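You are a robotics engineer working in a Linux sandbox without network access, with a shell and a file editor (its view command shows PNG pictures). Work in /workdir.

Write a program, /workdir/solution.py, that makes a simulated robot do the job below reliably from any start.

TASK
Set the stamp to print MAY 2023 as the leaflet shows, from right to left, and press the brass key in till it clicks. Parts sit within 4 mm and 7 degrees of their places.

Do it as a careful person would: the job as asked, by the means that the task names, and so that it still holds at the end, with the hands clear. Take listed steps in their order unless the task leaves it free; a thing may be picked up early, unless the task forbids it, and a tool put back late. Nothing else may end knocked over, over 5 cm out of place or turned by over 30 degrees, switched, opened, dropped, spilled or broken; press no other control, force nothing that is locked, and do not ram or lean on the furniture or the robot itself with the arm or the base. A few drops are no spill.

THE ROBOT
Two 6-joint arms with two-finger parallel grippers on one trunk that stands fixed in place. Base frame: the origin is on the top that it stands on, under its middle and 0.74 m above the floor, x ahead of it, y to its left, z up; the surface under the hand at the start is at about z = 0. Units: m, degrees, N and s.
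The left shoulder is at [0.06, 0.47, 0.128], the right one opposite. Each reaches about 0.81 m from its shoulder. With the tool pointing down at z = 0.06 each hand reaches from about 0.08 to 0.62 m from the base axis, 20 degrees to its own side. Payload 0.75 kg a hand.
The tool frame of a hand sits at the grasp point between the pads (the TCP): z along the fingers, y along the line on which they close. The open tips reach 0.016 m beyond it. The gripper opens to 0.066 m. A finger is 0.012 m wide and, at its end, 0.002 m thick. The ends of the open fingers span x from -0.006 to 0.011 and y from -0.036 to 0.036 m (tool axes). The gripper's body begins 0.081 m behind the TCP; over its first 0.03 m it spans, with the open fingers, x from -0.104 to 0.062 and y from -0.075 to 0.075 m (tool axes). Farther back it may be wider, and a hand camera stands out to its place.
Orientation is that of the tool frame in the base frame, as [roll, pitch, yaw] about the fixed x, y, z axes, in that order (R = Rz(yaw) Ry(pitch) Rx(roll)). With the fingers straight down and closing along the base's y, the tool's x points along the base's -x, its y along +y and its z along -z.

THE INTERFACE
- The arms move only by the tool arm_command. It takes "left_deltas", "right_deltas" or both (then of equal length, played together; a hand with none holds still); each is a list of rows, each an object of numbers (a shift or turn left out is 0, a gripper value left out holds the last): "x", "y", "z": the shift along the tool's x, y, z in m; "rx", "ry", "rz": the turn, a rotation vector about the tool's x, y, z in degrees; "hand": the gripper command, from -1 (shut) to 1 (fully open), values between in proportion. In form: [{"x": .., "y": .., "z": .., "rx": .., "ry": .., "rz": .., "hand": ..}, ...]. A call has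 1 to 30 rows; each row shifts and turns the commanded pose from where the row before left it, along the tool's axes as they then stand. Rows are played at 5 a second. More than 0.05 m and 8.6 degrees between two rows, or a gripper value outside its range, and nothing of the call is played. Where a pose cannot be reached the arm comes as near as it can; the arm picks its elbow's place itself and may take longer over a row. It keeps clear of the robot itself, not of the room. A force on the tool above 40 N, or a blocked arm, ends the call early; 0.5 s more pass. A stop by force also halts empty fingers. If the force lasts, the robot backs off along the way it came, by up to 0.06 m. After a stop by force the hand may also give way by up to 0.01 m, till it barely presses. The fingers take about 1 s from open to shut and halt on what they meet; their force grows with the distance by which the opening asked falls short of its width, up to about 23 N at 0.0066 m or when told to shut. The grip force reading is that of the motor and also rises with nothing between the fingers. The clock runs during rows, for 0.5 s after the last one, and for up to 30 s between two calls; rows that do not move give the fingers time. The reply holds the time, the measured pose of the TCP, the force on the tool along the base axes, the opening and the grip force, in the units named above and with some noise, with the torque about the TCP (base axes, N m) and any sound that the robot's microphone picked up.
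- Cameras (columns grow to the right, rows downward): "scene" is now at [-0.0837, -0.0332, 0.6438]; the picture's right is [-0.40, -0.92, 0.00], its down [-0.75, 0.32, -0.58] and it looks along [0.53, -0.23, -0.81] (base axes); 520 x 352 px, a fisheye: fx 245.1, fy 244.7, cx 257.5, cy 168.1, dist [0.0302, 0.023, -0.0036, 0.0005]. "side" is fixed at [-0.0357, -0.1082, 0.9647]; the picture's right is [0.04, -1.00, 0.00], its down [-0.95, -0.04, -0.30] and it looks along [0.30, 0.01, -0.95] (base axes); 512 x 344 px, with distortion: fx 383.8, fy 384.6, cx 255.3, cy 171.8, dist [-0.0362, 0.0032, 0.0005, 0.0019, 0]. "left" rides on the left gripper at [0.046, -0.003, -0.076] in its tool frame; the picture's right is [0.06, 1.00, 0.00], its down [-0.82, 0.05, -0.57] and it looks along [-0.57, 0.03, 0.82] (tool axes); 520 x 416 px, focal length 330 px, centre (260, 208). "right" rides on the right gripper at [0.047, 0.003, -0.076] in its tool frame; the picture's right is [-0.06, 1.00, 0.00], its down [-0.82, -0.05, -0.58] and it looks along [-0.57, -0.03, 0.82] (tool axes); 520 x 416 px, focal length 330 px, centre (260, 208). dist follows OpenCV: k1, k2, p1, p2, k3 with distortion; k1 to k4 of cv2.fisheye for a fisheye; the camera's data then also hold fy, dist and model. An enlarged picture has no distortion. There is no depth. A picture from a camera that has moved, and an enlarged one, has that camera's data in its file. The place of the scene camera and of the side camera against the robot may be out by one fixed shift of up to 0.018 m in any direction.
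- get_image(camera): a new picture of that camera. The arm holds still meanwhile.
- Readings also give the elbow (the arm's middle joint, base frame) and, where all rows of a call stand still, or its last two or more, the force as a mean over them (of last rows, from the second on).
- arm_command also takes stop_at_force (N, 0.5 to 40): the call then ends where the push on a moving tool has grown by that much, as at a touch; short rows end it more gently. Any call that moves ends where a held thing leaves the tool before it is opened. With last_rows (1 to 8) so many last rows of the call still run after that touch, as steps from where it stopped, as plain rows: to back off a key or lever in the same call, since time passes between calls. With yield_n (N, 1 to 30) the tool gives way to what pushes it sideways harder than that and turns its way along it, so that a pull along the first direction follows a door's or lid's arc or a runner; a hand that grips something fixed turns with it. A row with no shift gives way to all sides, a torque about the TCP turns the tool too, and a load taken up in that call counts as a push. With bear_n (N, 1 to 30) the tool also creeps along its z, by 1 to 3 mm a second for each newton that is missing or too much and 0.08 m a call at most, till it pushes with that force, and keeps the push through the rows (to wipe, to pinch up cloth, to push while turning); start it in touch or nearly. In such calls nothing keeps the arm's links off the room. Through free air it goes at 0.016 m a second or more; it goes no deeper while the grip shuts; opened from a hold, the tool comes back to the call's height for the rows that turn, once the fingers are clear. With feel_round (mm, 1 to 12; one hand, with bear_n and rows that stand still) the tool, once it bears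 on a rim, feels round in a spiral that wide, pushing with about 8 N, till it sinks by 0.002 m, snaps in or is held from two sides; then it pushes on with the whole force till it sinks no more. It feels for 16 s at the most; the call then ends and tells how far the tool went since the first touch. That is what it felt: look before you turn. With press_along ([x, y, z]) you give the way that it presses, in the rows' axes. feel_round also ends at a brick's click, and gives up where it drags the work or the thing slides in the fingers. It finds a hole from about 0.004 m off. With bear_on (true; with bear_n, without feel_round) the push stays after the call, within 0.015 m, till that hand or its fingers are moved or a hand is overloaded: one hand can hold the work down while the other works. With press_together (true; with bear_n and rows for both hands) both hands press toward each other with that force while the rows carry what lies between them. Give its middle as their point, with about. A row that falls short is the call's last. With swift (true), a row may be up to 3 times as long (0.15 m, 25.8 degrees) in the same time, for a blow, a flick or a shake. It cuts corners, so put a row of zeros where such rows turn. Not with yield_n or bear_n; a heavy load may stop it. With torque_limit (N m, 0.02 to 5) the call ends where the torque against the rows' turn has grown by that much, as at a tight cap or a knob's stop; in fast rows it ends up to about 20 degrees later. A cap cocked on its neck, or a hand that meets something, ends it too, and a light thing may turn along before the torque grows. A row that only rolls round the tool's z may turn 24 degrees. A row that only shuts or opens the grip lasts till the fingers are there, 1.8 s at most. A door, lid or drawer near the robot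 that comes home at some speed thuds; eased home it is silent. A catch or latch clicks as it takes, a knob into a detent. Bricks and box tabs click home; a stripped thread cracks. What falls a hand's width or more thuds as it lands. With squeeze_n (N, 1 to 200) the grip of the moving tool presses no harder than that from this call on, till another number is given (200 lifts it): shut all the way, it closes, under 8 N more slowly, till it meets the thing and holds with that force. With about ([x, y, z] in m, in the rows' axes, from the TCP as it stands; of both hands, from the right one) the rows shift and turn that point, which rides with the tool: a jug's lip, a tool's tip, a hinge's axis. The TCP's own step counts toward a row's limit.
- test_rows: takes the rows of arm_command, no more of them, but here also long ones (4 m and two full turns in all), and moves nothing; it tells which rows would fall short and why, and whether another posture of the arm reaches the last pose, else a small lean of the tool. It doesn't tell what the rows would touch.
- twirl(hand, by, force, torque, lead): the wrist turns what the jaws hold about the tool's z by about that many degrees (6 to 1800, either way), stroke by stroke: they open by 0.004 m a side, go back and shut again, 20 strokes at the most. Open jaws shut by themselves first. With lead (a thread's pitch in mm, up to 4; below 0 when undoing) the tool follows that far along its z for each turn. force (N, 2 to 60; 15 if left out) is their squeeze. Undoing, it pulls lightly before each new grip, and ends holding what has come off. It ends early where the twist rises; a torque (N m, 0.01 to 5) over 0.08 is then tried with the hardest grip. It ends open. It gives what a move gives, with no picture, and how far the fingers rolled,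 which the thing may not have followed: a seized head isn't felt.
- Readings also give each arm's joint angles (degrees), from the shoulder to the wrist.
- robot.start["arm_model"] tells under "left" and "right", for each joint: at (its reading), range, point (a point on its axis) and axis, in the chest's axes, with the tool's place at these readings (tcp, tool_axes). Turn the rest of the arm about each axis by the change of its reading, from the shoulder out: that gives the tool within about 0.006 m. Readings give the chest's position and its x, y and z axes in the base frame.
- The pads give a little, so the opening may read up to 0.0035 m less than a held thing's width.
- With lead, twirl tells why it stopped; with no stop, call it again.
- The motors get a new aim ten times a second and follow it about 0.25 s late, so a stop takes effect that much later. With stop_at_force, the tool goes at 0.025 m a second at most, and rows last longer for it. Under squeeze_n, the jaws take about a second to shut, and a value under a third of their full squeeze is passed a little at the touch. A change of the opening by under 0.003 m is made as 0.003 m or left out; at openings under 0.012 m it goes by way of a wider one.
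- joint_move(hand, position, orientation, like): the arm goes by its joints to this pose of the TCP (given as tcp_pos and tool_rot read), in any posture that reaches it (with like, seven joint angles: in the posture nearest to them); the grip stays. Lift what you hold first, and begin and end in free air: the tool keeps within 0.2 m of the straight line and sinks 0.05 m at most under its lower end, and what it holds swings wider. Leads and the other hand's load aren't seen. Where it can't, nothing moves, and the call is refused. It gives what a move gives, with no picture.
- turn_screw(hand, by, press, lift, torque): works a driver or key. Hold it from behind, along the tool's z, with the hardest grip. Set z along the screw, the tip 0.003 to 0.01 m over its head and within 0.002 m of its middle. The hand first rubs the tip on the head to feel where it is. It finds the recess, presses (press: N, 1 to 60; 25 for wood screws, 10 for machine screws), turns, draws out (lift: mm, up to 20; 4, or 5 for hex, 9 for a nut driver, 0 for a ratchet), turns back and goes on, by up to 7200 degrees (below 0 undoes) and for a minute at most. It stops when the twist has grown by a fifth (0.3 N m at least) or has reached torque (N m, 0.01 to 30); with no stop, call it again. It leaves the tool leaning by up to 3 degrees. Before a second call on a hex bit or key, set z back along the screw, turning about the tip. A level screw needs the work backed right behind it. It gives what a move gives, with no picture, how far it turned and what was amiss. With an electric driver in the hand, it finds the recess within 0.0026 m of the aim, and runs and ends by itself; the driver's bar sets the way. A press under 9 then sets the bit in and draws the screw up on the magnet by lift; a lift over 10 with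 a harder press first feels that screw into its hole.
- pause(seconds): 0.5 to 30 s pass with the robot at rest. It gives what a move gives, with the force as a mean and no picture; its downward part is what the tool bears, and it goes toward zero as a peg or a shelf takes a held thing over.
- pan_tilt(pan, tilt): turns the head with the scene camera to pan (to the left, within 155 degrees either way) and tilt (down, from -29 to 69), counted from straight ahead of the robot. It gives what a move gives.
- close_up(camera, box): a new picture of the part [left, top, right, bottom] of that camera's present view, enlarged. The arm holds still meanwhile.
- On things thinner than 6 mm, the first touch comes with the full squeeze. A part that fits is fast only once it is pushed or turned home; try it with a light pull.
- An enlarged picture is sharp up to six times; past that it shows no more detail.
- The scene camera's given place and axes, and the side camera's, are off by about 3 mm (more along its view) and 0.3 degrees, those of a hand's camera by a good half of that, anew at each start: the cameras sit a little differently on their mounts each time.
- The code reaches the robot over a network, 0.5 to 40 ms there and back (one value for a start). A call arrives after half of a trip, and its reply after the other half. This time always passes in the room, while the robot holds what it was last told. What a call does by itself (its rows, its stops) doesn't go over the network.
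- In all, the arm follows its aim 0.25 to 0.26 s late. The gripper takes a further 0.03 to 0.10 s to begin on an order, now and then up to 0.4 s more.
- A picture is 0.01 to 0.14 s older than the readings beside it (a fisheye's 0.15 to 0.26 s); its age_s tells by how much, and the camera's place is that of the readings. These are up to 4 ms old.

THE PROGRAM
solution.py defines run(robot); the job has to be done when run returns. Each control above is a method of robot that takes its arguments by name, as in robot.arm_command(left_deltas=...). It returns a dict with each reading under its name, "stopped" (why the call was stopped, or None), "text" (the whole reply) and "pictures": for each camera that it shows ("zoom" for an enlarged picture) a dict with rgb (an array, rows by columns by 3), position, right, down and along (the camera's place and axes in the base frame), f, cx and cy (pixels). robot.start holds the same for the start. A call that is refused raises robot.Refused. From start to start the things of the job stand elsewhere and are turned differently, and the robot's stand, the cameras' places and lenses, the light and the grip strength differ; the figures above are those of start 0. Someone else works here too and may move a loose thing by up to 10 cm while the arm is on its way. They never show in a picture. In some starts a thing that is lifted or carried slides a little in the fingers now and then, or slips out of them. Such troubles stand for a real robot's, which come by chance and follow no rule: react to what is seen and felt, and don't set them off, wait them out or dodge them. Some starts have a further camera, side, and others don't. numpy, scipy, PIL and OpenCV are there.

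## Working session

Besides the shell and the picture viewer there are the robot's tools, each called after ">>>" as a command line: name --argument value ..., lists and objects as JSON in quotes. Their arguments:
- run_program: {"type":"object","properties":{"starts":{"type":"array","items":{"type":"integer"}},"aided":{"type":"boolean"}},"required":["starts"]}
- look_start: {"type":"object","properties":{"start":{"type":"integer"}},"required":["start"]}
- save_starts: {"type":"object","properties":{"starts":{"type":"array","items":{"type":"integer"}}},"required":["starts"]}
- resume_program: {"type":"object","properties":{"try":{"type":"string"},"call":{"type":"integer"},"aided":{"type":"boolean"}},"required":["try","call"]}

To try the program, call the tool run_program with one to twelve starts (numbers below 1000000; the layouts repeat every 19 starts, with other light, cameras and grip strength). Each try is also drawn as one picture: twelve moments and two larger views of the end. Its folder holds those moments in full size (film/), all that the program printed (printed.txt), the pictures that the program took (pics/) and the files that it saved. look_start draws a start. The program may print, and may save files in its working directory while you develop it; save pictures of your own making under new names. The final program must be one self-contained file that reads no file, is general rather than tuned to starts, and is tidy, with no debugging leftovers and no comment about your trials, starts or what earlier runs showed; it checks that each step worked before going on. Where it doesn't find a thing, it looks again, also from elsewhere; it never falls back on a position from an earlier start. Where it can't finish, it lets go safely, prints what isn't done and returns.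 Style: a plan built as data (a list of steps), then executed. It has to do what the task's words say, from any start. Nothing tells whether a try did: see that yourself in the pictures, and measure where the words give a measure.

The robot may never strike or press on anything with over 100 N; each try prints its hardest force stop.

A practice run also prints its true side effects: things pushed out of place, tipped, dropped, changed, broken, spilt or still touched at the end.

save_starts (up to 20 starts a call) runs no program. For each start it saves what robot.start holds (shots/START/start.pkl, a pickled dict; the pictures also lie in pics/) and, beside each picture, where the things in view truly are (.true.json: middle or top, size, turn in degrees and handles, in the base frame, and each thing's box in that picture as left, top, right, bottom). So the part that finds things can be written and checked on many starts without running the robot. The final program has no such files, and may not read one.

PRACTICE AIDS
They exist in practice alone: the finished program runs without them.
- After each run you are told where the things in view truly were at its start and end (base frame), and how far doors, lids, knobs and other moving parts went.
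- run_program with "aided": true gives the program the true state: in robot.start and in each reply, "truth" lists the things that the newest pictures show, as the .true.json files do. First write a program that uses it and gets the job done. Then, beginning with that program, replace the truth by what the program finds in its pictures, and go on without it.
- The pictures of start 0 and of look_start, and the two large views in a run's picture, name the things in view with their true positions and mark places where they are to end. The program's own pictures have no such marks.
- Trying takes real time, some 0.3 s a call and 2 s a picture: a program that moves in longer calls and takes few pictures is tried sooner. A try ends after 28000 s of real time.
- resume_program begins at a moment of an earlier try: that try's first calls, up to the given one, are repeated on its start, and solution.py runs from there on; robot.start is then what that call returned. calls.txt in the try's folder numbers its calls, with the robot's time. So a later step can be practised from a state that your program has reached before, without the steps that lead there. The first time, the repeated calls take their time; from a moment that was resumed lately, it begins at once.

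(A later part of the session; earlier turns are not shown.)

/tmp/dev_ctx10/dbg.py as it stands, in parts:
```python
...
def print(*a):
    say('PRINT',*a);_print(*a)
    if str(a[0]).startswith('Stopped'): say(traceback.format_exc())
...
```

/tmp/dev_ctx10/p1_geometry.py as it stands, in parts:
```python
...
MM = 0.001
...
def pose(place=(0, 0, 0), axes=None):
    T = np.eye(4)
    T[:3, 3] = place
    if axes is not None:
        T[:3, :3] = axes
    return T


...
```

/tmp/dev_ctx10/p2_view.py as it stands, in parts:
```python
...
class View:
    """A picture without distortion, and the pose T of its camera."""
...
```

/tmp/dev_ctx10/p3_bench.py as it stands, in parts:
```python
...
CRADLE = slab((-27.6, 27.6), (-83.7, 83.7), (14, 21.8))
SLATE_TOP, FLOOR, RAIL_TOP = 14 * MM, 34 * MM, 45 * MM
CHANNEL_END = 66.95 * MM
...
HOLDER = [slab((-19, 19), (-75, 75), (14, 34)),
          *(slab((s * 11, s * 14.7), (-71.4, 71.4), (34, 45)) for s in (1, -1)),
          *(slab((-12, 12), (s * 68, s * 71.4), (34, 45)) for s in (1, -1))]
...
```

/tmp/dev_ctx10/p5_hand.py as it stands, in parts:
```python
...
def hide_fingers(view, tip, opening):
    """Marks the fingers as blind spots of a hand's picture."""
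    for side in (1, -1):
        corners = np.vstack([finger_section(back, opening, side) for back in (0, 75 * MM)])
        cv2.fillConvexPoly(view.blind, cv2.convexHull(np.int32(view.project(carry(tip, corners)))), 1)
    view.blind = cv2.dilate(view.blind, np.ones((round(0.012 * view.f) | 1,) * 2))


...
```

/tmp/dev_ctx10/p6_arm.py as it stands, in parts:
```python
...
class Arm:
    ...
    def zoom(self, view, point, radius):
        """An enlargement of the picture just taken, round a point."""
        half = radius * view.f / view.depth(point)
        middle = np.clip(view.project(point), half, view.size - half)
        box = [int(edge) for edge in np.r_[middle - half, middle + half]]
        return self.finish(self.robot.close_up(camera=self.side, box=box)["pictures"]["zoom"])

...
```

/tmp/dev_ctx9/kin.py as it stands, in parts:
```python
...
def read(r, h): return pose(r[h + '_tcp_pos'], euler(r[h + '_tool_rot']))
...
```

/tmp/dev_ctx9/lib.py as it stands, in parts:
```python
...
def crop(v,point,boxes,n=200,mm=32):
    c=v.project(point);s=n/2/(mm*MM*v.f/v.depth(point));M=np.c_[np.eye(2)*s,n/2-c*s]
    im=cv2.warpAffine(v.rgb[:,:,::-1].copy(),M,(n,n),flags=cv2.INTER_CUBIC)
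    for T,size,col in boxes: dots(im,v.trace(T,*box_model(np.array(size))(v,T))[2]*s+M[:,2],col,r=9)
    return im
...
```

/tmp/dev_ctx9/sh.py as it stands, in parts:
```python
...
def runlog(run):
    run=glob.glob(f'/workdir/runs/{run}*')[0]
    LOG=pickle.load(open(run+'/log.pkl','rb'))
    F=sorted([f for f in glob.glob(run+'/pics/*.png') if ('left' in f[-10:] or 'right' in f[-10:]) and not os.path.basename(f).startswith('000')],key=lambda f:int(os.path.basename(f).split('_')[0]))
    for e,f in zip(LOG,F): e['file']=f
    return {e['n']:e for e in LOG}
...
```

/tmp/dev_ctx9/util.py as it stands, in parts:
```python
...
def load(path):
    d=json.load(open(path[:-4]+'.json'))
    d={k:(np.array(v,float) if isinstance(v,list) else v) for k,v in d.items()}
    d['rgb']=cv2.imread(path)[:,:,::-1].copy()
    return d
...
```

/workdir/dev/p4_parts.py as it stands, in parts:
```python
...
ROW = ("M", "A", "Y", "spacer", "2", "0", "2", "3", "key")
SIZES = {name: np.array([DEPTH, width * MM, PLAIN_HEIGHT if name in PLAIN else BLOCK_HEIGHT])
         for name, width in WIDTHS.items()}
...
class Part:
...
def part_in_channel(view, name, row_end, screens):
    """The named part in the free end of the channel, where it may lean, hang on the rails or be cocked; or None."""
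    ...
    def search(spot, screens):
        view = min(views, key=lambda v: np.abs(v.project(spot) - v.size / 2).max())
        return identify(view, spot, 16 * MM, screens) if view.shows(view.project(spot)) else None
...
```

```bash
cd /workdir/runs; grep "channel\|shut" 050*/dbg.txt | cut -c1-200 | head -12;  grep "channel" 050*/dbg.txt | tail -3 | cut -c1-200; cd ../dev; cat > d6.py <<'E'
from lib import *
import re,glob
from sh import runlog
def channel_views(run):
    d='/workdir/runs/'+run;L=runlog(run);Z_={int(os.path.basename(f).split('_')[0]):f for f in glob.glob(d+'/pics/*zoom.png')};out=[]
    for l in open(d+'/dbg.txt'):
        m=re.search(r'#(\d+)\] channel (\w+)',l)
        if not m: continue
        e=L.get(int(m[1])-1)
        if not e or 'file' not in e: continue
        n=int(os.path.basename(e['file']).split('_')[0])+1
        T=e['zooms'][0][0];v=View(load(Z_[n]),T);hide_fingers(v,e['tip'],e['opening']);v.log-=e['tint']
        tr=[t for t in e['truth'] if 'two' in t['name']];c=max((np.array(t['centre'])-e['holder'] for t in tr),key=lambda c:c[1])
        out.append((v,c,l))
    return out
placed=[];end=-CHANNEL_END
for n in ROW[:6]:
    placed.append(Part(n,pose([0,end+SIZES[n][1]/2,FLOOR+SIZES[n][2]/2])));end+=SIZES[n][1]+.1*MM
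SCR=[CRADLE,*HOLDER,*[q.box for q in placed]]
if __name__=='__main__':
    V=channel_views('050_start1040');print(len(V));ims=[]
    for v,c,l in V[:2]+V[-4:-2]:
        p=part_in_channel(v,'2',end,SCR);print(c/MM,v.eye/MM,p and (round(p.score,2),p.place/MM,p.T[2,:3]))
        ims.append(crop(v,np.array([0,.045,.046]),[(p.T,p.size,(0,255,0))] if p else [],380,32))
    cv2.imwrite('/tmp/m.png',np.hstack(ims))
E
python3 d6.py
```

```text
[919s #67] channel 2 (np.float64(0.66), array([ 0.2, 45.3, 44.3]), array([-0. , -1. ,  0.3]), 'ERR [0.2 1.3 3.3] tilt 90 yaw -98.0')
[942s #76]   shut right 0.0 25.7
[943s #77] PRINT the fingers did not shut on the 2; looking again
[1080s #146] channel 2 (np.float64(0.67), array([ 0.3, 45.5, 44.2]), array([-0. , -1. ,  0.3]), 'ERR [0.3 1.5 3.2] tilt 90 yaw -98.0')
[1100s #156]   shut right 0.0 25.9
[1102s #157] PRINT the fingers did not shut on the 2; looking again
[1177s #196] channel 2 (np.float64(0.64), array([ 0.3, 47. , 45.5]), array([-0., -1., -0.]), 'ERR [0.3 3.  4.5] tilt 90 yaw -74.0')
[1204s #206]   shut right 0.0 26.3
[1205s #207] PRINT the fingers did not shut on the 2; looking again
[1278s #246] channel 2 (np.float64(0.69), array([ 0.2, 46.8, 45.5]), array([ 0., -1., -0.]), 'ERR [0.2 2.8 4.5] tilt 90 yaw -74.0')
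[1306s #259]   shut right 0.0 26.1
[1308s #260] PRINT the fingers did not shut on the 2; looking again
[2839s #1039] channel 2 (np.float64(0.67), array([ 0.3, 45.3, 44.3]), array([ 0. , -1. ,  0.3]), 'ERR [-0.7  1.3  3.3] tilt 90 yaw -89.0')
[2932s #1088] channel 2 (np.float64(0.65), array([ 0.3, 47.3, 45. ]), array([-0., -1., -0.]), 'ERR [-0.7  3.3  4. ] tilt 90 yaw -89.0')
[2967s #1107] channel 2 (np.float64(0.68), array([ 0.1, 43.8, 41. ]), array([ 0., -1., -0.]), 'ERR [ 0.1 -0.2  0. ] tilt 90 yaw -92.0')Traceback (most recent call last):
  File "/workdir/dev/d6.py", line 21, in <module>
    V=channel_views('050_start1040');print(len(V));ims=[]
  File "/workdir/dev/d6.py", line 12, in channel_views
    T=e['zooms'][0][0];v=View(load(Z_[n]),T);hide_fingers(v,e['tip'],e['opening']);v.log-=e['tint']
                                   ~~^^^
KeyError: 745
```

View /tmp/m.png

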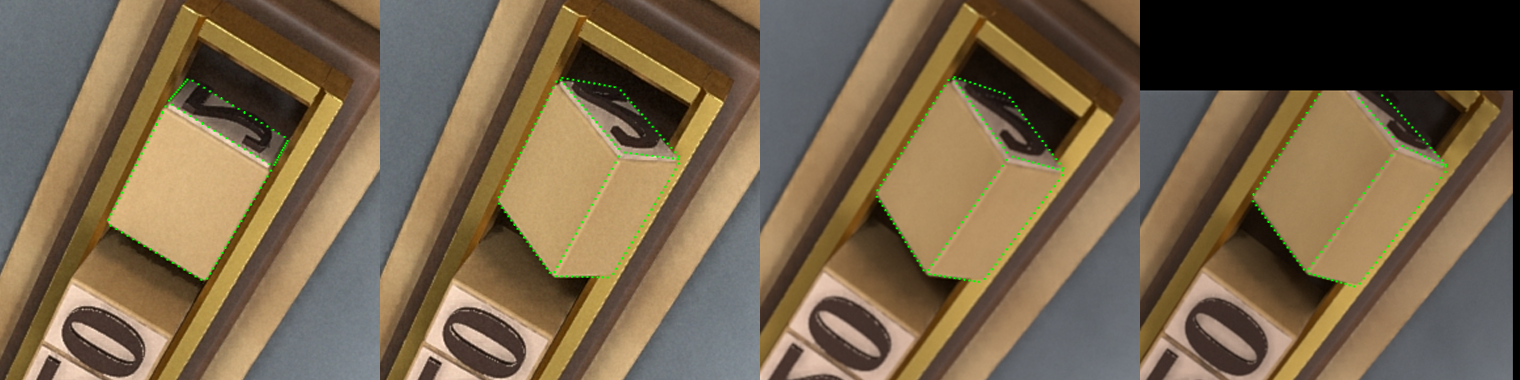

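```bash
cd /workdir/dev; cat sh.py | head -14; python3 - <<'E'
s=open('d6.py').read()
a=s.index('def channel_views');b=s.index('placed=[]')
s=s[:a]+'''def channel_views(run):
    d='/workdir/runs/'+run;L={e['n']:e for e in pickle.load(open(d+'/log.pkl','rb'))};out=[]
    F=sorted(glob.glob(d+'/pics/*.png'),key=lambda f:int(os.path.basename(f).split('_')[0]))
    H=[i for i,f in enumerate(F) if re.search('left|right',os.path.basename(f))];H=H[len(H)-len(L):]
    at=dict(zip(sorted(L),H))
    for l in open(d+'/dbg.txt'):
        m=re.search(r'#(\\d+)\\] channel (\\w+)',l)
        if not m: continue
        e=L[int(m[1])-1];f=F[at[e['n']]+1];assert 'zoom' in f
        T=e['zooms'][0][0];v=View(load(f),T);hide_fingers(v,e['tip'],e['opening']);v.log-=e['tint']
        tr=[t for t in e['truth'] if 'two' in t['name']];c=max((np.array(t['centre'])-e['holder'] for t in tr),key=lambda c:c[1])
        out.append((v,c,l))
    return out
'''+s[b:]
s=s.replace('V[:2]+V[-4:-2]','[V[0],V[2],V[-5],V[-2]]')
open('d6.py','w').write(s)
E
python3 d6.py
```

```text
# usage: sh.py run n1 n2 ... : montage of the hand pictures with the held fit drawn
from lib import *
import glob
def runlog(run):
    run=glob.glob(f'/workdir/runs/{run}*')[0]
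    LOG=pickle.load(open(run+'/log.pkl','rb'))
    F=sorted([f for f in glob.glob(run+'/pics/*.png') if ('left' in f[-10:] or 'right' in f[-10:]) and not os.path.basename(f).startswith('000')],key=lambda f:int(os.path.basename(f).split('_')[0]))
    for e,f in zip(LOG,F): e['file']=f
    return {e['n']:e for e in LOG}
def view_of(e):
    v=View(load(e['file']),e['T']); hide_fingers(v,e['tip'],e['opening'])
    if e['tint'] is not None: v.log-=e['tint']
    return v
def grid_out(ims,c,out='/tmp/m.png'):
22
[ 0. 44. 41.] [  5.18 132.94 227.03] (np.float64(0.66), array([ 0.24, 45.3 , 44.28]), array([-0.  , -0.95,  0.31]))
[ 0. 44. 41.] [  4.97 132.95 226.91] (np.float64(0.64), array([ 0.32, 46.99, 45.45]), array([-0.  , -1.  , -0.01]))
[ 1. 44. 41.] [  6.17 130.14 227.11] (np.float64(0.67), array([ 0.52, 44.56, 46.72]), array([ 0.  , -0.81,  0.58]))
[ 1. 44. 41.] [  6.42 131.21 226.96] (np.float64(0.65), array([ 0.33, 47.32, 45.01]), array([-0., -1., -0.]))
```

View /tmp/m.png

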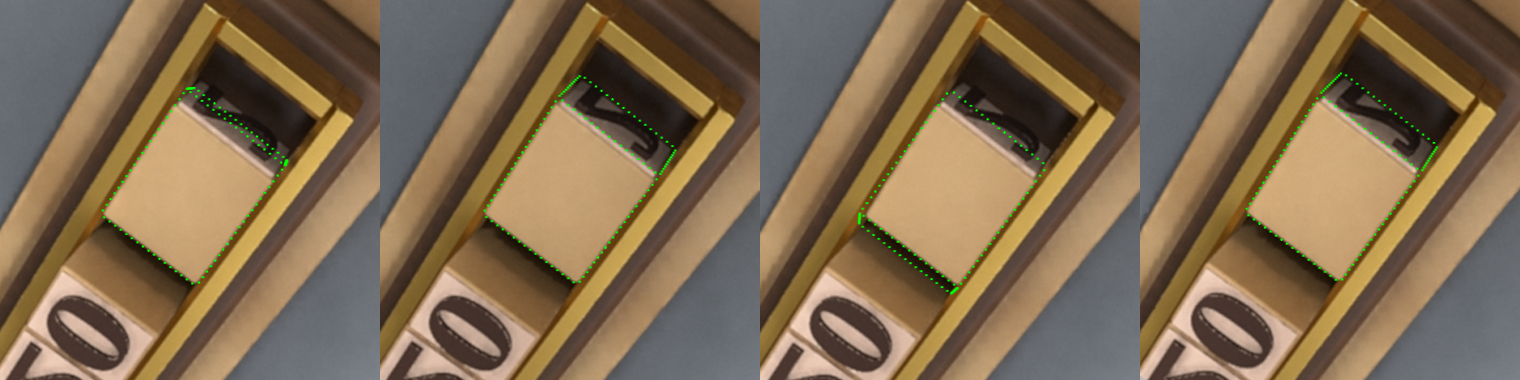

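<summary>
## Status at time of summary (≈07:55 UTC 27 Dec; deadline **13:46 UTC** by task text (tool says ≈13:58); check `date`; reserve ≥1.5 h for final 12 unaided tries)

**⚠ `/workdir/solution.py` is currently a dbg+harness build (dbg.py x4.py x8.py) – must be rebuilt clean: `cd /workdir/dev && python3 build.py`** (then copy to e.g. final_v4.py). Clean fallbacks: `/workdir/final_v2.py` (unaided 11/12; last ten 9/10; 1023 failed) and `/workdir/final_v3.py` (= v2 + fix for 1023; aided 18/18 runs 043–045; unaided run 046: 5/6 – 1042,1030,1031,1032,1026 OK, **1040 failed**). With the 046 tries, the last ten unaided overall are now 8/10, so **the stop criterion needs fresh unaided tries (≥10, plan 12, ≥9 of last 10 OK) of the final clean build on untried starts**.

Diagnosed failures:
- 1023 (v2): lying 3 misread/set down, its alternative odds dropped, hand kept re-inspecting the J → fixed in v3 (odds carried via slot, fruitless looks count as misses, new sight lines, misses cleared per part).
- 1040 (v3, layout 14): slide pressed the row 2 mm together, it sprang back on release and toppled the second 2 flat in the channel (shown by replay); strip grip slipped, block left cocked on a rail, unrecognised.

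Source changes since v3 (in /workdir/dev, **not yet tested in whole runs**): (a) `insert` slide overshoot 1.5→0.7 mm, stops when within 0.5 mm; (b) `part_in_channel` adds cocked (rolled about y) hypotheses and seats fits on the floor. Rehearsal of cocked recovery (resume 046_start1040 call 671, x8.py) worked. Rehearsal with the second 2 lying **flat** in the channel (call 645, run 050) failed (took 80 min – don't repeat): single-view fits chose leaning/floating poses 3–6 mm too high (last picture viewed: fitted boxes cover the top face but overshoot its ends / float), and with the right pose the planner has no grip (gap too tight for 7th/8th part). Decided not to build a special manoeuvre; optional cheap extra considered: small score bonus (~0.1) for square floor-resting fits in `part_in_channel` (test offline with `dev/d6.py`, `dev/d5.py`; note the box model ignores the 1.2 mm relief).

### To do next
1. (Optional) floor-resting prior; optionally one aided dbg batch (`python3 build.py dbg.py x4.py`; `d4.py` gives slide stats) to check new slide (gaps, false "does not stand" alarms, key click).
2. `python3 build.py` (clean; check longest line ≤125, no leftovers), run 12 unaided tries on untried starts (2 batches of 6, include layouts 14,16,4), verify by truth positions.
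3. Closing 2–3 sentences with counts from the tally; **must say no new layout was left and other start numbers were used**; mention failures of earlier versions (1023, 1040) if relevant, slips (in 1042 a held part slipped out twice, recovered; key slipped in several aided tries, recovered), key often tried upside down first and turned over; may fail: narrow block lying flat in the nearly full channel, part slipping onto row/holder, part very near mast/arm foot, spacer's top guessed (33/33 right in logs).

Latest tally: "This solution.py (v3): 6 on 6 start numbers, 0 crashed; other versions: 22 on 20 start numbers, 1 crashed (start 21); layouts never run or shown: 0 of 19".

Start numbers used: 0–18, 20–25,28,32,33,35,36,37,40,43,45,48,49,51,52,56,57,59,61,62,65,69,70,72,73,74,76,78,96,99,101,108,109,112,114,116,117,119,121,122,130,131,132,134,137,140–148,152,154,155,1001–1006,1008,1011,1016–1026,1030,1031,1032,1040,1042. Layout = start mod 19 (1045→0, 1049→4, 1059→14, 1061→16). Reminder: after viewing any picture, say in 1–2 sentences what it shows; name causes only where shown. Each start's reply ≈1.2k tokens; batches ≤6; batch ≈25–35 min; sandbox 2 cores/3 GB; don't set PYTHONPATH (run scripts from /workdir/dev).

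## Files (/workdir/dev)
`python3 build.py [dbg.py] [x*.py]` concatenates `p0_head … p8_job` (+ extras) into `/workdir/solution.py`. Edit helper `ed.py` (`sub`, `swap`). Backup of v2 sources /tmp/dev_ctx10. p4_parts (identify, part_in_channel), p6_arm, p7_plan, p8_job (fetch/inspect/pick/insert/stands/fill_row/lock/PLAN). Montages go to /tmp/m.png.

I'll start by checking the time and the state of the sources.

```bash
cd /workdir/dev && ls -la && wc -l p*.py && cat build.py
```

```text
total 1192
drwxr-xr-x 2 agent agent   4096 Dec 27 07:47 .
drwxr-xr-x 7 agent agent   4096 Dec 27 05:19 ..
-rw-r--r-- 1 agent agent    345 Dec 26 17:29 b1.py
-rw-r--r-- 1 agent agent   3326 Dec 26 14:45 ba.py
-rw-r--r-- 1 agent agent   1895 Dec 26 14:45 ba2.py
-rw-r--r-- 1 agent agent    243 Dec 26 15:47 build.py
-rw-r--r-- 1 agent agent 177677 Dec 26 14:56 c1.pkl
-rw-r--r-- 1 agent agent   1553 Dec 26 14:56 c1.py
-rw-r--r-- 1 agent agent   2328 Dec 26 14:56 c2.py
-rw-r--r-- 1 agent agent   1636 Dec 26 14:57 c3.py
-rw-r--r-- 1 agent agent    979 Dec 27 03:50 d1.py
-rw-r--r-- 1 agent agent   1331 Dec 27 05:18 d2.py
-rw-r--r-- 1 agent agent   1225 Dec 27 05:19 d3.py
-rw-r--r-- 1 agent agent   2385 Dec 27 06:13 d4.py
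-rw-r--r-- 1 agent agent   1088 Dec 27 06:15 d5.py
-rw-r--r-- 1 agent agent   1404 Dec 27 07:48 d6.py
-rw-r--r-- 1 agent agent   5708 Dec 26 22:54 dbg.py
-rw-r--r-- 1 agent agent   2044 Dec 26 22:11 e.py
-rw-r--r-- 1 agent agent   2482 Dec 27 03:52 e1.py
-rw-r--r-- 1 agent agent   1670 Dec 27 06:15 e2.py
-rw-r--r-- 1 agent agent    832 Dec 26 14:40 e3.py
-rw-r--r-- 1 agent agent   3647 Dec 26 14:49 e4.py
-rw-r--r-- 1 agent agent   3302 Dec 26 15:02 e5.py
-rw-r--r-- 1 agent agent   2711 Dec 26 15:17 e6.py
-rw-r--r-- 1 agent agent    838 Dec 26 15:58 e7.py
-rw-r--r-- 1 agent agent    380 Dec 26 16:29 ed.py
-rw-r--r-- 1 agent agent   2989 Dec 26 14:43 edge0.py
-rw-r--r-- 1 agent agent   1062 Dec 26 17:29 f1.py
-rw-r--r-- 1 agent agent   1184 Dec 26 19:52 fb.py
-rw-r--r-- 1 agent agent   1408 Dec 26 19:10 fr.py
-rw-r--r-- 1 agent agent   1054 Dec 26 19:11 fr2.py
-rw-r--r-- 1 agent agent 433188 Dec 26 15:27 g1.pkl
-rw-r--r-- 1 agent agent   1355 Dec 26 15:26 g1.py
-rw-r--r-- 1 agent agent   1245 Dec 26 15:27 g2.py
-rw-r--r-- 1 agent agent    938 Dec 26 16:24 h1.py
-rw-r--r-- 1 agent agent   1685 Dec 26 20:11 hr.py
-rw-r--r-- 1 agent agent    500 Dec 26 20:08 hv.py
-rw-r--r-- 1 agent agent   1947 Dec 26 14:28 kin.py
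-rw-r--r-- 1 agent agent    701 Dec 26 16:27 lay.py
-rw-r--r-- 1 agent agent   1464 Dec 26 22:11 lf.py
-rw-r--r-- 1 agent agent   1897 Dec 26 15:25 lib.py
-rw-r--r-- 1 agent agent    589 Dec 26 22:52 ly.py
-rw-r--r-- 1 agent agent   1439 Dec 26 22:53 ly2.py
-rw-r--r-- 1 agent agent   1343 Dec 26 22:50 mc0.py
-rw-r--r-- 1 agent agent   2167 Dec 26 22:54 mc1.py
-rw-r--r-- 1 agent agent   7720 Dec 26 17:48 o1.txt
-rw-r--r-- 1 agent agent   7706 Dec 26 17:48 o2.txt
-rw-r--r-- 1 agent agent    648 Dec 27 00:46 p0_head.py
-rw-r--r-- 1 agent agent   3668 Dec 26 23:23 p1_geometry.py
-rw-r--r-- 1 agent agent   7799 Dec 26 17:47 p2_view.py
-rw-r--r-- 1 agent agent   8518 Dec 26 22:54 p3_bench.py
-rw-r--r-- 1 agent agent  22151 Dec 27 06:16 p4_parts.py
-rw-r--r-- 1 agent agent   3852 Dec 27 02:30 p5_hand.py
-rw-r--r-- 1 agent agent  16547 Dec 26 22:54 p6_arm.py
-rw-r--r-- 1 agent agent  10963 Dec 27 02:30 p7_plan.py
-rw-r--r-- 1 agent agent  25460 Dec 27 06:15 p8_job.py
-rw-r--r-- 1 agent agent   2102 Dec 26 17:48 r1.py
-rw-r--r-- 1 agent agent   1304 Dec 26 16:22 sh.py
-rw-r--r-- 1 agent agent    956 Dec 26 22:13 sh2.py
-rw-r--r-- 1 agent agent    554 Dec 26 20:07 sl.py
-rw-r--r-- 1 agent agent   1375 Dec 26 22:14 st.py
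-rw-r--r-- 1 agent agent   1007 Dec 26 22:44 st2.py
-rw-r--r-- 1 agent agent   1805 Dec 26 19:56 sv.py
-rw-r--r-- 1 agent agent    461 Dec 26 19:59 sv2.py
-rw-r--r-- 1 agent agent   1671 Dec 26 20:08 sz.py
-rw-r--r-- 1 agent agent    577 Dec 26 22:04 t1.py
-rw-r--r-- 1 agent agent   1748 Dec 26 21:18 t2.py
-rw-r--r-- 1 agent agent   1127 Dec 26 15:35 t3.py
-rw-r--r-- 1 agent agent   2597 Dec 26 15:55 t4.py
-rw-r--r-- 1 agent agent   1288 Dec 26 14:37 util.py
-rw-r--r-- 1 agent agent    429 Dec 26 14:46 v1.py
-rw-r--r-- 1 agent agent    899 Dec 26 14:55 v2.py
-rw-r--r-- 1 agent agent    454 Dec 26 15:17 v3.py
-rw-r--r-- 1 agent agent    702 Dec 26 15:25 v4.py
-rw-r--r-- 1 agent agent 130579 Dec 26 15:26 v5.pkl
-rw-r--r-- 1 agent agent    946 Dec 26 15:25 v5.py
-rw-r--r-- 1 agent agent   1419 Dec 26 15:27 v6.py
-rw-r--r-- 1 agent agent    895 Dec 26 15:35 v7.py
-rw-r--r-- 1 agent agent    476 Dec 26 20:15 x1.py
-rw-r--r-- 1 agent agent   1512 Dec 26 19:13 x2.py
-rw-r--r-- 1 agent agent    351 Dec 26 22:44 x3.py
-rw-r--r-- 1 agent agent    485 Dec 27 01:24 x4.py
-rw-r--r-- 1 agent agent    749 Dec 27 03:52 x5.py
-rw-r--r-- 1 agent agent   1385 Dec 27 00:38 x6.py
-rw-r--r-- 1 agent agent    473 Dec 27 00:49 x7.py
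-rw-r--r-- 1 agent agent    584 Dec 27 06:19 x8.py
-rw-r--r-- 1 agent agent    728 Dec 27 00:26 y1.py
-rw-r--r-- 1 agent agent   1131 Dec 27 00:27 y2.py
-rw-r--r-- 1 agent agent   2004 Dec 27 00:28 y3.py
-rw-r--r-- 1 agent agent    898 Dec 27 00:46 y4.py
-rw-r--r-- 1 agent agent   2239 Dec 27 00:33 y5.py
-rw-r--r-- 1 agent agent    655 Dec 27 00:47 y6.py
-rw-r--r-- 1 agent agent    417 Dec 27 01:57 y7.py
-rw-r--r-- 1 agent agent    753 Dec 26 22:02 z0.py
-rw-r--r-- 1 agent agent   1051 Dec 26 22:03 z1.py
-rw-r--r-- 1 agent agent   1425 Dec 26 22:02 zz.py
   16 p0_head.py
  115 p1_geometry.py
  161 p2_view.py
  172 p3_bench.py
  402 p4_parts.py
   84 p5_hand.py
  294 p6_arm.py
  179 p7_plan.py
  524 p8_job.py
 1947 total
import glob,sys
src=''.join(open(f).read() for f in sorted(glob.glob('/workdir/dev/p[0-9]_*.py')))
for f in sys.argv[1:]: src+='\n\n'+open('/workdir/dev/'+f).read()
open('/workdir/solution.py','w').write(src)
compile(src,'solution.py','exec')
```

```bash
cd /workdir/dev && cat p8_job.py
```

```text
# ---------------------------------------------------------------- the job

NEAR_TILES = [(x, y) for x in (0.125, -0.065) for y in (0.27, 0.09, -0.09, -0.27)]
FAR_TILES = [(0.3, y) for y in (0.36, 0.18, 0, -0.18, -0.36)] + [(x, y) for x in (0.125, -0.065) for y in (0.45, -0.45)]
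# Where a hand looks to learn its errors: the point (y toward its own side), and the camera's heading and slope.
CALIBRATION_VIEWS = [((0.0, 0.03), 90, 20), ((0.04, 0.03), 20, 40), ((0.05, 0.06), -50, 15),
                     ((0.09, 0.22), -80, 40), ((0.0, 0.22), 170, 25), ((0.0, 0.05), 130, 45)]


class Failure(Exception):
    """The job cannot be finished."""


class Listener:
    """The robot, with a note of what its microphone picks up in any call."""

    def __init__(self, robot):
        self.robot, self.start, self.sounds = robot, robot.start, ""

    def __getattr__(self, control):
        def call(**arguments):
            try:
                reply = getattr(self.robot, control)(**arguments)
            except self.robot.Refused as refusal:
                raise Setback(f"{control} was refused: {refusal}") from refusal
            self.sounds += str(reply.get("heard", ""))
            return reply
        return call

    @property
    def clicked(self):
        return "snap" in self.sounds or "click" in self.sounds


def sight_lines(arm, tips, point):
    """The directions in which the camera sees a point from these poses of the tip."""
    return unit(point - (tips @ inverse(arm.fingers))[:, :3, 3])


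class Job:
    def __init__(self, robot):
        self.robot = Listener(robot)
        self.arms = [Arm(self.robot, "right"), Arm(self.robot, "left")]
        self.active = None      # the arm at work; the other one is at rest
        self.held = None        # the part in its fingers, in the frame of its tip
        self.plan, self.may_insert = None, False        # its way to the row, and whether it was read standing upright
        self.leaflet, self.loose, self.placed = [], [], []
        self.taken = []         # places where something unseen was felt
        self.misses = []        # places where the part that is sought could not be fetched
        self.looks = []         # the close looks since a part was last picked up: place and direction
        self.row_touched = False        # whether the row has been touched since it was last looked at

    # What stands where

    @property
    def base(self):
        """The robot's base frame on the bench."""
        return np.mean([arm.ends(arm.errors)[0] @ inverse(arm.shoulder) for arm in self.arms], 0)

    def obstacles(self, but=None):
        parts = [part.box for part in self.loose + self.placed if part is not but]
        return [CRADLE, *HOLDER, *self.leaflet, *robot_boxes(self.base), *parts]

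    def terrain(self, but=None):
        return Terrain(self.obstacles(but) + [SLATE], self.base)

    def see(self, arm, held=None):
        return arm.see([part.box for part in self.loose + self.placed], held)

    def scene_view(self, point, half=42):
        """An enlargement of the head's fisheye picture round a point of the slate's level."""
        ray = unit(carry(inverse(self.head), [*point, SLATE_TOP]))
        middle = np.array([self.lens["cx"], self.lens["cy"]]) + self.lens["f"] * np.arccos(ray[2]) * unit(ray[:2])
        middle = np.clip(middle, half, np.array(self.lens["rgb"].shape[1::-1]) - half)
        box = [int(edge) for edge in np.r_[middle - half, middle + half]]
        return View(self.robot.close_up(camera="scene", box=box)["pictures"]["zoom"], self.head)

    def find_bench(self):
        """Finds the slate with the holder, and the leaflet behind them."""
        for arm in self.arms[::-1]:
            arm.go_by_joints(arm.rest)
        for pan, tilt in (0, 60), (-20, 52), (20, 52):
            self.robot.pan_tilt(pan=pan, tilt=tilt)
            self.lens = self.robot.get_image(camera="scene")["pictures"]["scene"]
            self.head = camera_pose(self.lens)
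            overview = self.scene_view((0.28, 0.0), 160)
            self.head = inverse(find_slate(overview)) @ self.head
            views = [self.scene_view(point) for point in NEAR_TILES]
            T = align(views, np.eye(4), bench_model(), spread(15, 1), [40, 20, 10, 5, 3, 2]).T
            fit = align(views, T, bench_model(rails=True), spread(15, 1), [2, 2])
            if fit.support > 0.5:
                break
        else:
            raise Failure("the slate with the holder is not to be seen")
        self.head = inverse(fit.T) @ self.head
        for view in views + [overview]:
            view.T = self.head
        self.tint = np.median([tint for tint in map(slate_tint, views) if tint is not None], 0)
        overview.log -= self.tint
        self.leaflet = [box for box in [find_leaflet(overview)] if box]
        base = self.head @ inverse(camera_pose(self.lens))
        middle = inverse(base)[:3, 3] * [1, 1, 0]
        for arm in self.arms:
            arm.base = spin(2, turn_vector(base[:3, :3])[2]) @ pose(-middle)

    def calibrate(self, side):
        """Lets a hand look at the bench from several sides, to learn how its readings are out."""
        arm = next(arm for arm in self.arms if arm.side == side)
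        mirror = np.sign(arm.shoulder[1, 3])
        for (x, y), heading, slope in CALIBRATION_VIEWS:
            point = np.array([x, mirror * y, 0.03])
            line = (spin(2, -mirror * heading * DEG) @ spin(1, -slope * DEG))[:3, :3] @ -Z
            with contextlib.suppress(Setback):
                self.look_at(arm, point, 0.115,
                             lambda tips: 8 * (1 - sight_lines(arm, tips, point) @ line) - 3 * tips[:, 2, 2])
        if len(arm.sightings) < 3 or arm.tint is None or not arm.fingers_seen:
            raise Failure(f"the {side} hand's camera does not find the bench and the fingers")

    def survey(self, tiles=NEAR_TILES):
        """Finds the loose parts with the head's camera."""
        self.use(None)
        views = [self.scene_view(point) for point in tiles]
        for view in views:
            view.log -= self.tint
        earlier, self.loose = self.loose, [part for part in self.loose if on_holder(part)]
        self.loose += loose_parts(views, self.obstacles())
        for part, before in itertools.product(self.loose, earlier):
            part.recall(before)

    # Moving about

    def use(self, arm):
        """Makes room for this arm by sending the other one to rest."""
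        if self.active not in (None, arm):
            self.active.travel(self.active.tip_at(self.active.rest), self.terrain())
        self.active = arm

    def look_at(self, arm, point, distance, wish):
        self.use(arm)
        terrain = self.terrain()
        for tip in viewpoints(arm, point, distance, terrain, wish)[:20]:
            if arm.can_visit(tip, terrain, FULL_OPENING):
                arm.travel(tip, terrain)
                if arm.opening < FULL_OPENING - MM:
                    arm.open_to(FULL_OPENING)
                return self.see(arm)
        raise Setback(f"the {arm.side} hand has no place to look from")

    def close_look(self, arm, point, radius, wish):
        return arm.zoom(self.look_at(arm, point, 0.05 + radius, wish), point, radius)

    def search_tile(self, x, y):
        """Looks for loose parts round a point with the nearer hand's camera."""
        view = self.close_look(self.arms[int(y > 0)], np.array([x, y, SLATE_TOP]), 0.1, lambda tips: 0)
        self.loose += loose_parts([view], self.obstacles())

    def search_channel(self, name):
        """Looks for a part that has fallen into the channel, or over in it."""
        point = np.array([0, (self.row_end + CHANNEL_END) / 2, RAIL_TOP])
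        arm = self.active or self.arms[1]
        view = self.close_look(arm, point, CHANNEL_END - point[1] + 25 * MM,
                               lambda tips: 8 * np.linalg.norm(sight_lines(arm, tips, point) - unit(-Y - 2 * Z), axis=1))
        self.loose = [part for part in self.loose if not on_holder(part)]
        part = part_in_channel(view, name, self.row_end, self.obstacles())
        self.loose += [part] if part and part.score > 0.3 else []

    def likeliest(self, name):
        """The loose part that is most likely the named one. While there is none, it is sought from ever more places."""
        def merit(part):
            misses = sum(np.linalg.norm(part.place - place) < 10 * MM for place in self.misses) * (not part.handled)
            doubt = max(0.35 - part.score, 0) + 0.15 * misses
            return part.odds.get(name, -1) + 0.1 * part.upright + 0.3 * on_holder(part) - doubt
        searches = [(self.survey,), (self.survey, NEAR_TILES + FAR_TILES), (self.search_channel, name),
                    *((self.search_tile, *tile) for tile in NEAR_TILES + FAR_TILES)]
        while max(map(merit, self.loose), default=-1) < -0.3:
            if not searches:
                raise Failure(f"no {name} is to be seen within reach")
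            search, *arguments = searches.pop(0)
            with contextlib.suppress(Setback):
                search(*arguments)
        return max(self.loose, key=merit)

    def inspect(self, arm, part, near):
        """Reads a part afresh from close by, with the hand near a pose or else from a side that has not been tried."""
        def wish(tips):
            lines = sight_lines(arm, tips, part.place)
            tried = [line for place, line in self.looks if np.linalg.norm(place - part.place) < 10 * MM]
            return (0.3 * np.linalg.norm(arm.joints_for(tips) - arm.joints_for(near), axis=1)
                    + 5 * np.maximum(0.55 - np.abs(lines @ part.T[:3, 2]), 0)
                    + 15 * sum(np.maximum(lines @ line - 0.8, 0) for line in tried))
        for _ in range(2):
            view = self.close_look(arm, part.place, 40 * MM, wish)
            self.looks.append((part.place, unit(part.place - view.eye)))
            seen = identify(view, part.place, 10 * MM, self.obstacles(part), part)
            if seen and (seen.score > 0.25 or part.handled and seen.name == part.name and seen.overlaps(part)):
                seen.recall(part)
                self.loose[self.loose.index(part)] = seen
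                return seen
        raise self.missed(part, "is not where it was")

    def missed(self, part, why):
        """Notes that nothing came of a part's place, so that others are tried first."""
        self.misses.append(part.place)
        return Setback(f"the {part.name} {why}")

    # Handling a part

    @property
    def row_end(self):
        """Where the row of the parts that are set ends on the left."""
        return -CHANNEL_END + sum(part.size[1] + 0.1 * MM for part in self.placed)

    def planner(self, part):
        """Plans the way of a part to its slot: the next place of the row or, for the key, the channel's left end."""
        y = CHANNEL_END - part.size[1] / 2 if part.name == "key" else self.row_end + part.size[1] / 2
        slot = Part(part.name, pose([0, y, FLOOR + part.size[2] / 2]))
        slot.reversible, slot.odds = part.reversible, part.odds
        return Planner(self.arms, slot, self.terrain(part), self.obstacles(part), self.taken)

    def fetch(self, name):
        """Goes to the part that seems to be the named one and, if a close look bears that out, picks it up."""
        part = self.likeliest(name)
        if not on_holder(part):
            choice = next(self.planner(part).choices(part), None)
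            if choice is None:
                raise self.missed(part, "is out of reach")
            part = self.inspect(choice.arm, part, part.T @ choice.grip)
        if part.name == name or not part.upright and part.odds.get(name, -1) > -0.3:
            self.pick(part)
        else:
            self.misses.append(part.place)

    def pick(self, part):
        self.plan = self.planner(part)
        for _, arm, grip, opening in itertools.islice(self.plan.choices(part), 30):
            self.use(arm)
            if arm.can_visit(part.T @ grip, self.plan.terrain, opening):
                break
        else:
            raise self.missed(part, "is out of reach")
        arm.travel(raised(part.T @ grip), self.terrain())
        arm.open_to(opening)
        arm.settle(shifted(part.T @ grip, 30 * MM * Z), 2 * MM, 6 * MM, 6 * MM)
        view = self.see(arm)
        screens = [SLATE] + self.plan.obstacles
        part.T = fit_resting(view, part.T, part.size, screens, 1.5)
        if edge_score(view, part.T, part.size, screens) < 0 and not on_holder(part):
            raise Setback(f"the {part.name} is not where it was")
        arm.settle(part.T @ grip, 0.8 * MM)
        arm.open_to(0)
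        if np.abs(grip[:3, 1]).max() < np.cos(5 * DEG):     # a skewed grip: the part has turned and is to be read anew
            part.T = squared(part.T, arm.tip[:3, 1] * [1, 1, 0])
            arm.open_to(opening)
            return arm.rise()
        width = np.abs(grip[:3, 1]) @ part.size
        felt = arm.opening + arm.give
        if abs(felt - width) > 1.6 * MM:
            arm.open_to(max(opening, felt + 5 * MM))
            self.loose.remove(part)
            raise Setback(f"the fingers did not shut on the {part.name}")
        if part.name not in PLAIN:
            arm.give += 0.5 * (width - felt) * part.upright
        elif abs(felt - width) > abs(felt + width - DEPTH - PLAIN_HEIGHT) + 0.2 * MM and not on_holder(part):
            arm.open_to(opening)
            arm.rise()
            part.reorient(turn(np.pi / 2 * Y))
            part.guess_top()
            return self.pick(part)
        self.loose.remove(part)
        view = self.see(arm, Part(part.name, inverse(arm.tip) @ part.T))
        T = arm.tip @ between_pads(inverse(arm.tip) @ part.T)
        T = fit_resting(view, pose(T[:3, 3], part.T[:3, :3]), part.size, screens, 1)
        self.held = Part(part.name, between_pads(inverse(arm.tip) @ T), scored(view, part.name, T, screens).score)
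        self.may_insert, self.looks = part.upright, []
        if on_holder(part):
            self.withdraw()
        arm.rise()
        self.view_held()

    def withdraw(self):
        """Draws the held part out of the channel, keeping it off its neighbour, which it would drag along."""
        arm = self.active
        depth = max(RAIL_TOP - self.held.box.moved(arm.tip).corners()[:, 2].min(), 0)
        self.row_touched = True
        arm.creep([0, 1 * MM, depth + 2 * MM], [0, 6 * MM, depth + 9 * MM])

    def view_held(self):
        """Sees where the held part is in the fingers now. Tells whether it has slid."""
        arm, before = self.active, self.held
        view = self.see(arm, before)
        if arm.opening < 4 * MM:
            raise Setback(f"the {before.name} slipped out of the fingers")
        self.held = fit_held(view, arm.tip, before, self.obstacles())
        slide = twist_between(before.T, self.held.T)
        return np.linalg.norm(slide[:3]) > 2 * MM or np.linalg.norm(slide[3:]) > 4 * DEG

    def put(self):
        """Takes the held part to its slot or, if this grip will not do for that, to the slate."""
        arm = self.active
        for _ in range(5):
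            grip = inverse(self.held.T)
            for T, is_slot in self.plan.targets(arm, grip, self.may_insert)[:30]:
                if arm.can_visit(T @ grip, self.plan.terrain, arm.opening):
                    break
            else:
                raise Failure(f"there is no place for the {self.held.name}")
            arm.travel(raised(shifted(T @ grip, 6 * MM * is_slot * Y)), self.plan.terrain)
            (self.insert if is_slot else self.set_down)(T)
            if not self.held:
                return
            arm.rise()
        raise Failure(f"the {self.held.name} cannot be put down")

    def let_go(self, T):
        """Opens the fingers and lifts the hand. Gives the part that is left at T."""
        part, width = Part(self.held.name, T, 1.0), np.abs(self.held.T[1, :3]) @ self.held.size
        part.handled, part.reversible, part.odds = True, self.plan.slot.reversible, self.plan.slot.odds
        self.active.open_to(width + 14 * MM)
        self.held = None
        self.active.rise()
        return part

    def set_down(self, T):
        """Sets the held part down at T, unless it has slid in the fingers or something is in the way."""
        arm = self.active
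        arm.settle(shifted(T @ inverse(self.held.T), 25 * MM * Z), 3 * MM, 6 * MM, 6 * MM)
        if self.view_held():
            return
        if arm.lower(shifted(T @ inverse(self.held.T), -0.5 * MM * Z)) < 6 * MM:
            self.loose.append(self.let_go(T))
        else:
            self.taken.append(Box(T, [30 * MM] * 3))
            self.plan = self.planner(self.plan.slot)

    def insert(self, T):
        """Lowers the held part into the channel a little beside its slot at T, and slides it home."""
        arm, width = self.active, self.held.size[1]
        end = self.row_end + sum(part.short for part in self.placed[-1:])
        gap = min(3 * MM, 0.4 * (CHANNEL_END - end - width))
        entry = end + gap + width / 2 - T[1, 3]
        over = RAIL_TOP - FLOOR + 3 * MM

        def tip(left, up, ahead=0.0):
            return shifted(T, [ahead, left, up]) @ inverse(self.held.T)
        self.may_insert = False
        arm.settle(tip(entry + 4 * MM, over + 22 * MM), 2 * MM, 5 * MM, 5 * MM)
        self.view_held()
        for ahead in (0, 0.6 * MM, -0.6 * MM):
            arm.settle(tip(entry + 2 * MM, over + 4 * MM), 1.5 * MM, 3 * MM, 3 * MM)
            self.view_held()
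            if self.plan.insert_costs(arm, inverse(self.held.T)[None], 0).min() == np.inf:
                return self.withdraw()
            self.row_touched = True
            arm.settle(tip(entry, over, ahead), np.array([0.4 * MM, max(gap / 2, 0.5 * MM)]), 3 * MM, 2 * MM, tries=6)
            felt = arm.lower(tip(entry, -0.5 * MM, ahead))
            self.view_held()
            seen = twist_between(T, arm.tip @ self.held.T)[2]
            if (felt + seen) / 2 < 4.5 * MM or self.robot.clicked:
                for _ in range(3):      # barely past its place: a row that is pressed together springs back
                    way = twist_between(arm.tip, tip(-0.7 * MM * np.sign(entry), 0))[1]
                    if way * np.sign(entry) < -0.5 * MM and not self.robot.clicked:
                        arm.shift(np.r_[0, way, 0, 0, 0, 0], 3 * MM)
                self.placed.append(self.let_go(pose(self.plan.slot.place, np.round(T[:3, :3]))))
                return
            self.withdraw()

    def stands(self, part):
        """Whether the row's last part is seen to stand in its place, or so near that the next one will push it home."""
        arm, screens = self.active or self.arms[1], self.obstacles(part)
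        play = np.clip(CHANNEL_END - self.row_end - SIZES["key"][1], 2.2 * MM, 3.5 * MM)

        def bears_out(view):
            fits = (fit_resting(view, shifted(part.T, short * MM * Y), part.size, screens, 1.5) for short in (0, 1.5, 3))
            seen = max((scored(view, part.name, T, screens) for T in fits), key=lambda seen: seen.score)
            part.short = max(seen.place[1] - part.place[1] - 1 * MM, 0)
            return seen.score > (0.15 if part.name in PLAIN else 0.4) and np.linalg.norm(seen.place - part.place) < play
        if self.active and np.linalg.norm(arm.tip[:2, 3] - part.place[:2]) < 15 * MM:
            if bears_out(arm.zoom(self.see(arm), part.place, 40 * MM)):
                return True
        return bears_out(self.close_look(arm, part.place, 40 * MM, lambda tips: 8 * np.linalg.norm(
            sight_lines(arm, tips, part.place) - unit(-Y - 2 * Z), axis=1)))

    def check_row(self):
        """Looks at the end of the row. A part that does not stand in its place is taken for loose again."""
        if self.placed and not self.robot.clicked and not self.stands(self.placed[-1]):
            part = self.placed.pop()
            print(f"The {part.name} does not stand in its place; setting it again")
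            self.search_channel(part.name)
        self.row_touched = False

    def recover(self):
        """Lifts the hand after a setback and, unless it still holds its part, looks the bench over."""
        arm, held = self.active, self.held
        if held and arm.opening > 4 * MM:
            if CRADLE.distance(arm.tip[:3, 3]) < 50 * MM:
                self.withdraw()
            arm.rise()
            self.view_held()
            return
        self.held = None
        if arm:
            arm.rise()
        if held and CRADLE.distance(arm.tip[:3, 3] * [1, 1, 0]) < 40 * MM:
            self.row_touched = True
            self.search_channel(held.name)
        self.survey()

    def fill_row(self, count):
        """Brings one part after another into the row until this many stand there."""
        upset, self.misses = False, []
        for _ in range(24):
            try:
                if upset:
                    self.recover()
                if not self.held:
                    self.fetch(ROW[len(self.placed)])
                if self.held:
                    self.robot.sounds = ""
                    self.put()
                if self.row_touched:
                    self.check_row()
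                upset = False
            except Setback as setback:
                print(f"{setback}; looking again")
                upset = True
            if len(self.placed) == count:
                return
        raise Failure(f"the {ROW[len(self.placed)]} could not be set")

    def lock(self):
        """Presses the key in. Its ends look alike but it latches only one way up, so without a click it is turned over."""
        for _ in range(4):
            for _ in range(2):
                if not self.robot.clicked:
                    with contextlib.suppress(Setback):
                        self.press_key()
            if self.robot.clicked:
                return
            print("The key does not click; turning it over")
            key = self.placed.pop()
            key.reorient(turn(np.pi * X) if key.T[2, 2] > 0 else np.eye(3))
            key.reversible = False
            self.loose.append(key)
            self.fill_row(len(ROW))
        raise Failure("the key does not click")

    def press_key(self):
        """Pushes on the key with the shut fingertips, harder and harder, till it clicks."""
        block, key = self.placed[-2:]
        tips = shifted(HAND_POSES.reshape(-1, 4, 4), key.place + key.size[2] / 2 * Z)
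        room = block.box.distance(carry(tips, finger_points(0, (0, 3, 6, 9)))).min(-1)
        terrain = self.terrain()
        costs = np.array([hand_costs(arm, tips, terrain) + 0.2 * np.linalg.norm(arm.joints_for(tips) - arm.joints, axis=1)
                          for arm in self.arms]) + penalty(room, 1 * MM, 3.5 * MM) + 20 * (1 + tips[:, 2, 2])
        for k, i in zip(*np.unravel_index(np.argsort(costs, None)[:20], costs.shape)):
            arm, tip = self.arms[k], tips[i]
            self.use(arm)
            if arm.can_visit(tip, terrain, 0):
                break
        else:
            raise Failure("no hand can get at the key")
        arm.travel(raised(tip), terrain)
        arm.open_to(0)
        arm.settle(shifted(tip, 14 * MM * Z), 1.5 * MM, 4 * MM, 4 * MM)
        self.see(arm)
        arm.settle(shifted(tip, 4 * MM * Z), 0.8 * MM, 3 * MM, 3 * MM)
        arm.shift(twist_between(arm.tip, shifted(tip, -2 * MM * Z)), 4 * MM)
        for _ in range(8):
            if self.robot.clicked or arm.force[2] > 26:
                break
            arm.bear(2.5, tip)
        arm.follow([arm.joints - SAG], 6 * MM)
        arm.rise()
        arm.open_to(FULL_OPENING)

    def finish(self):
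        """Sets down what is still held, on the slate or else where the hand is, and takes the hands away."""
        arm, self.may_insert = self.active, False
        if self.held:
            with contextlib.suppress(Failure, Setback):
                self.put()
        if self.held:
            arm.lower(shifted(arm.tip, -arm.tip[2, 3] * Z))
            self.let_go(arm.tip @ self.held.T)
        if arm:
            arm.rise()
        self.use(None)


def squared(T, line):
    """T turned about its origin till its nearest axis points along a line."""
    axis = T[:3, :3] @ AXES[np.argmax(AXES @ T[:3, :3].T @ line)]
    return nudged(T, np.r_[0, 0, 0, np.cross(axis, line)])


def between_pads(T):
    """The pose of a part in the tip frame as the shutting fingers leave it: midway and square between them."""
    return squared(shifted(T, -T[1, 3] * Y), Y)


PLAN = [
    ("find the holder", Job.find_bench),
    ("calibrate the left hand", Job.calibrate, "left"),
    ("calibrate the right hand", Job.calibrate, "right"),
    ("find the parts", Job.survey),
    *((f"set the {name}", Job.fill_row, count) for count, name in enumerate(ROW, 1)),
    ("press the key in", Job.lock),
    ("take the hands away", Job.finish),
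]


def run(robot):
    job = Job(robot)
    for number, (title, step, *arguments) in enumerate(PLAN):
        try:
            step(job, *arguments)
        except Exception as trouble:        # whatever went wrong, the hands are to be left empty and clear
            print(f"Stopped: {trouble}. Not done: {', '.join(title for title, *_ in PLAN[number:])}.")
            with contextlib.suppress(Failure, Setback):
                job.finish()
            return
    print("The stamp is set to MAY 2023 and locked.")
```

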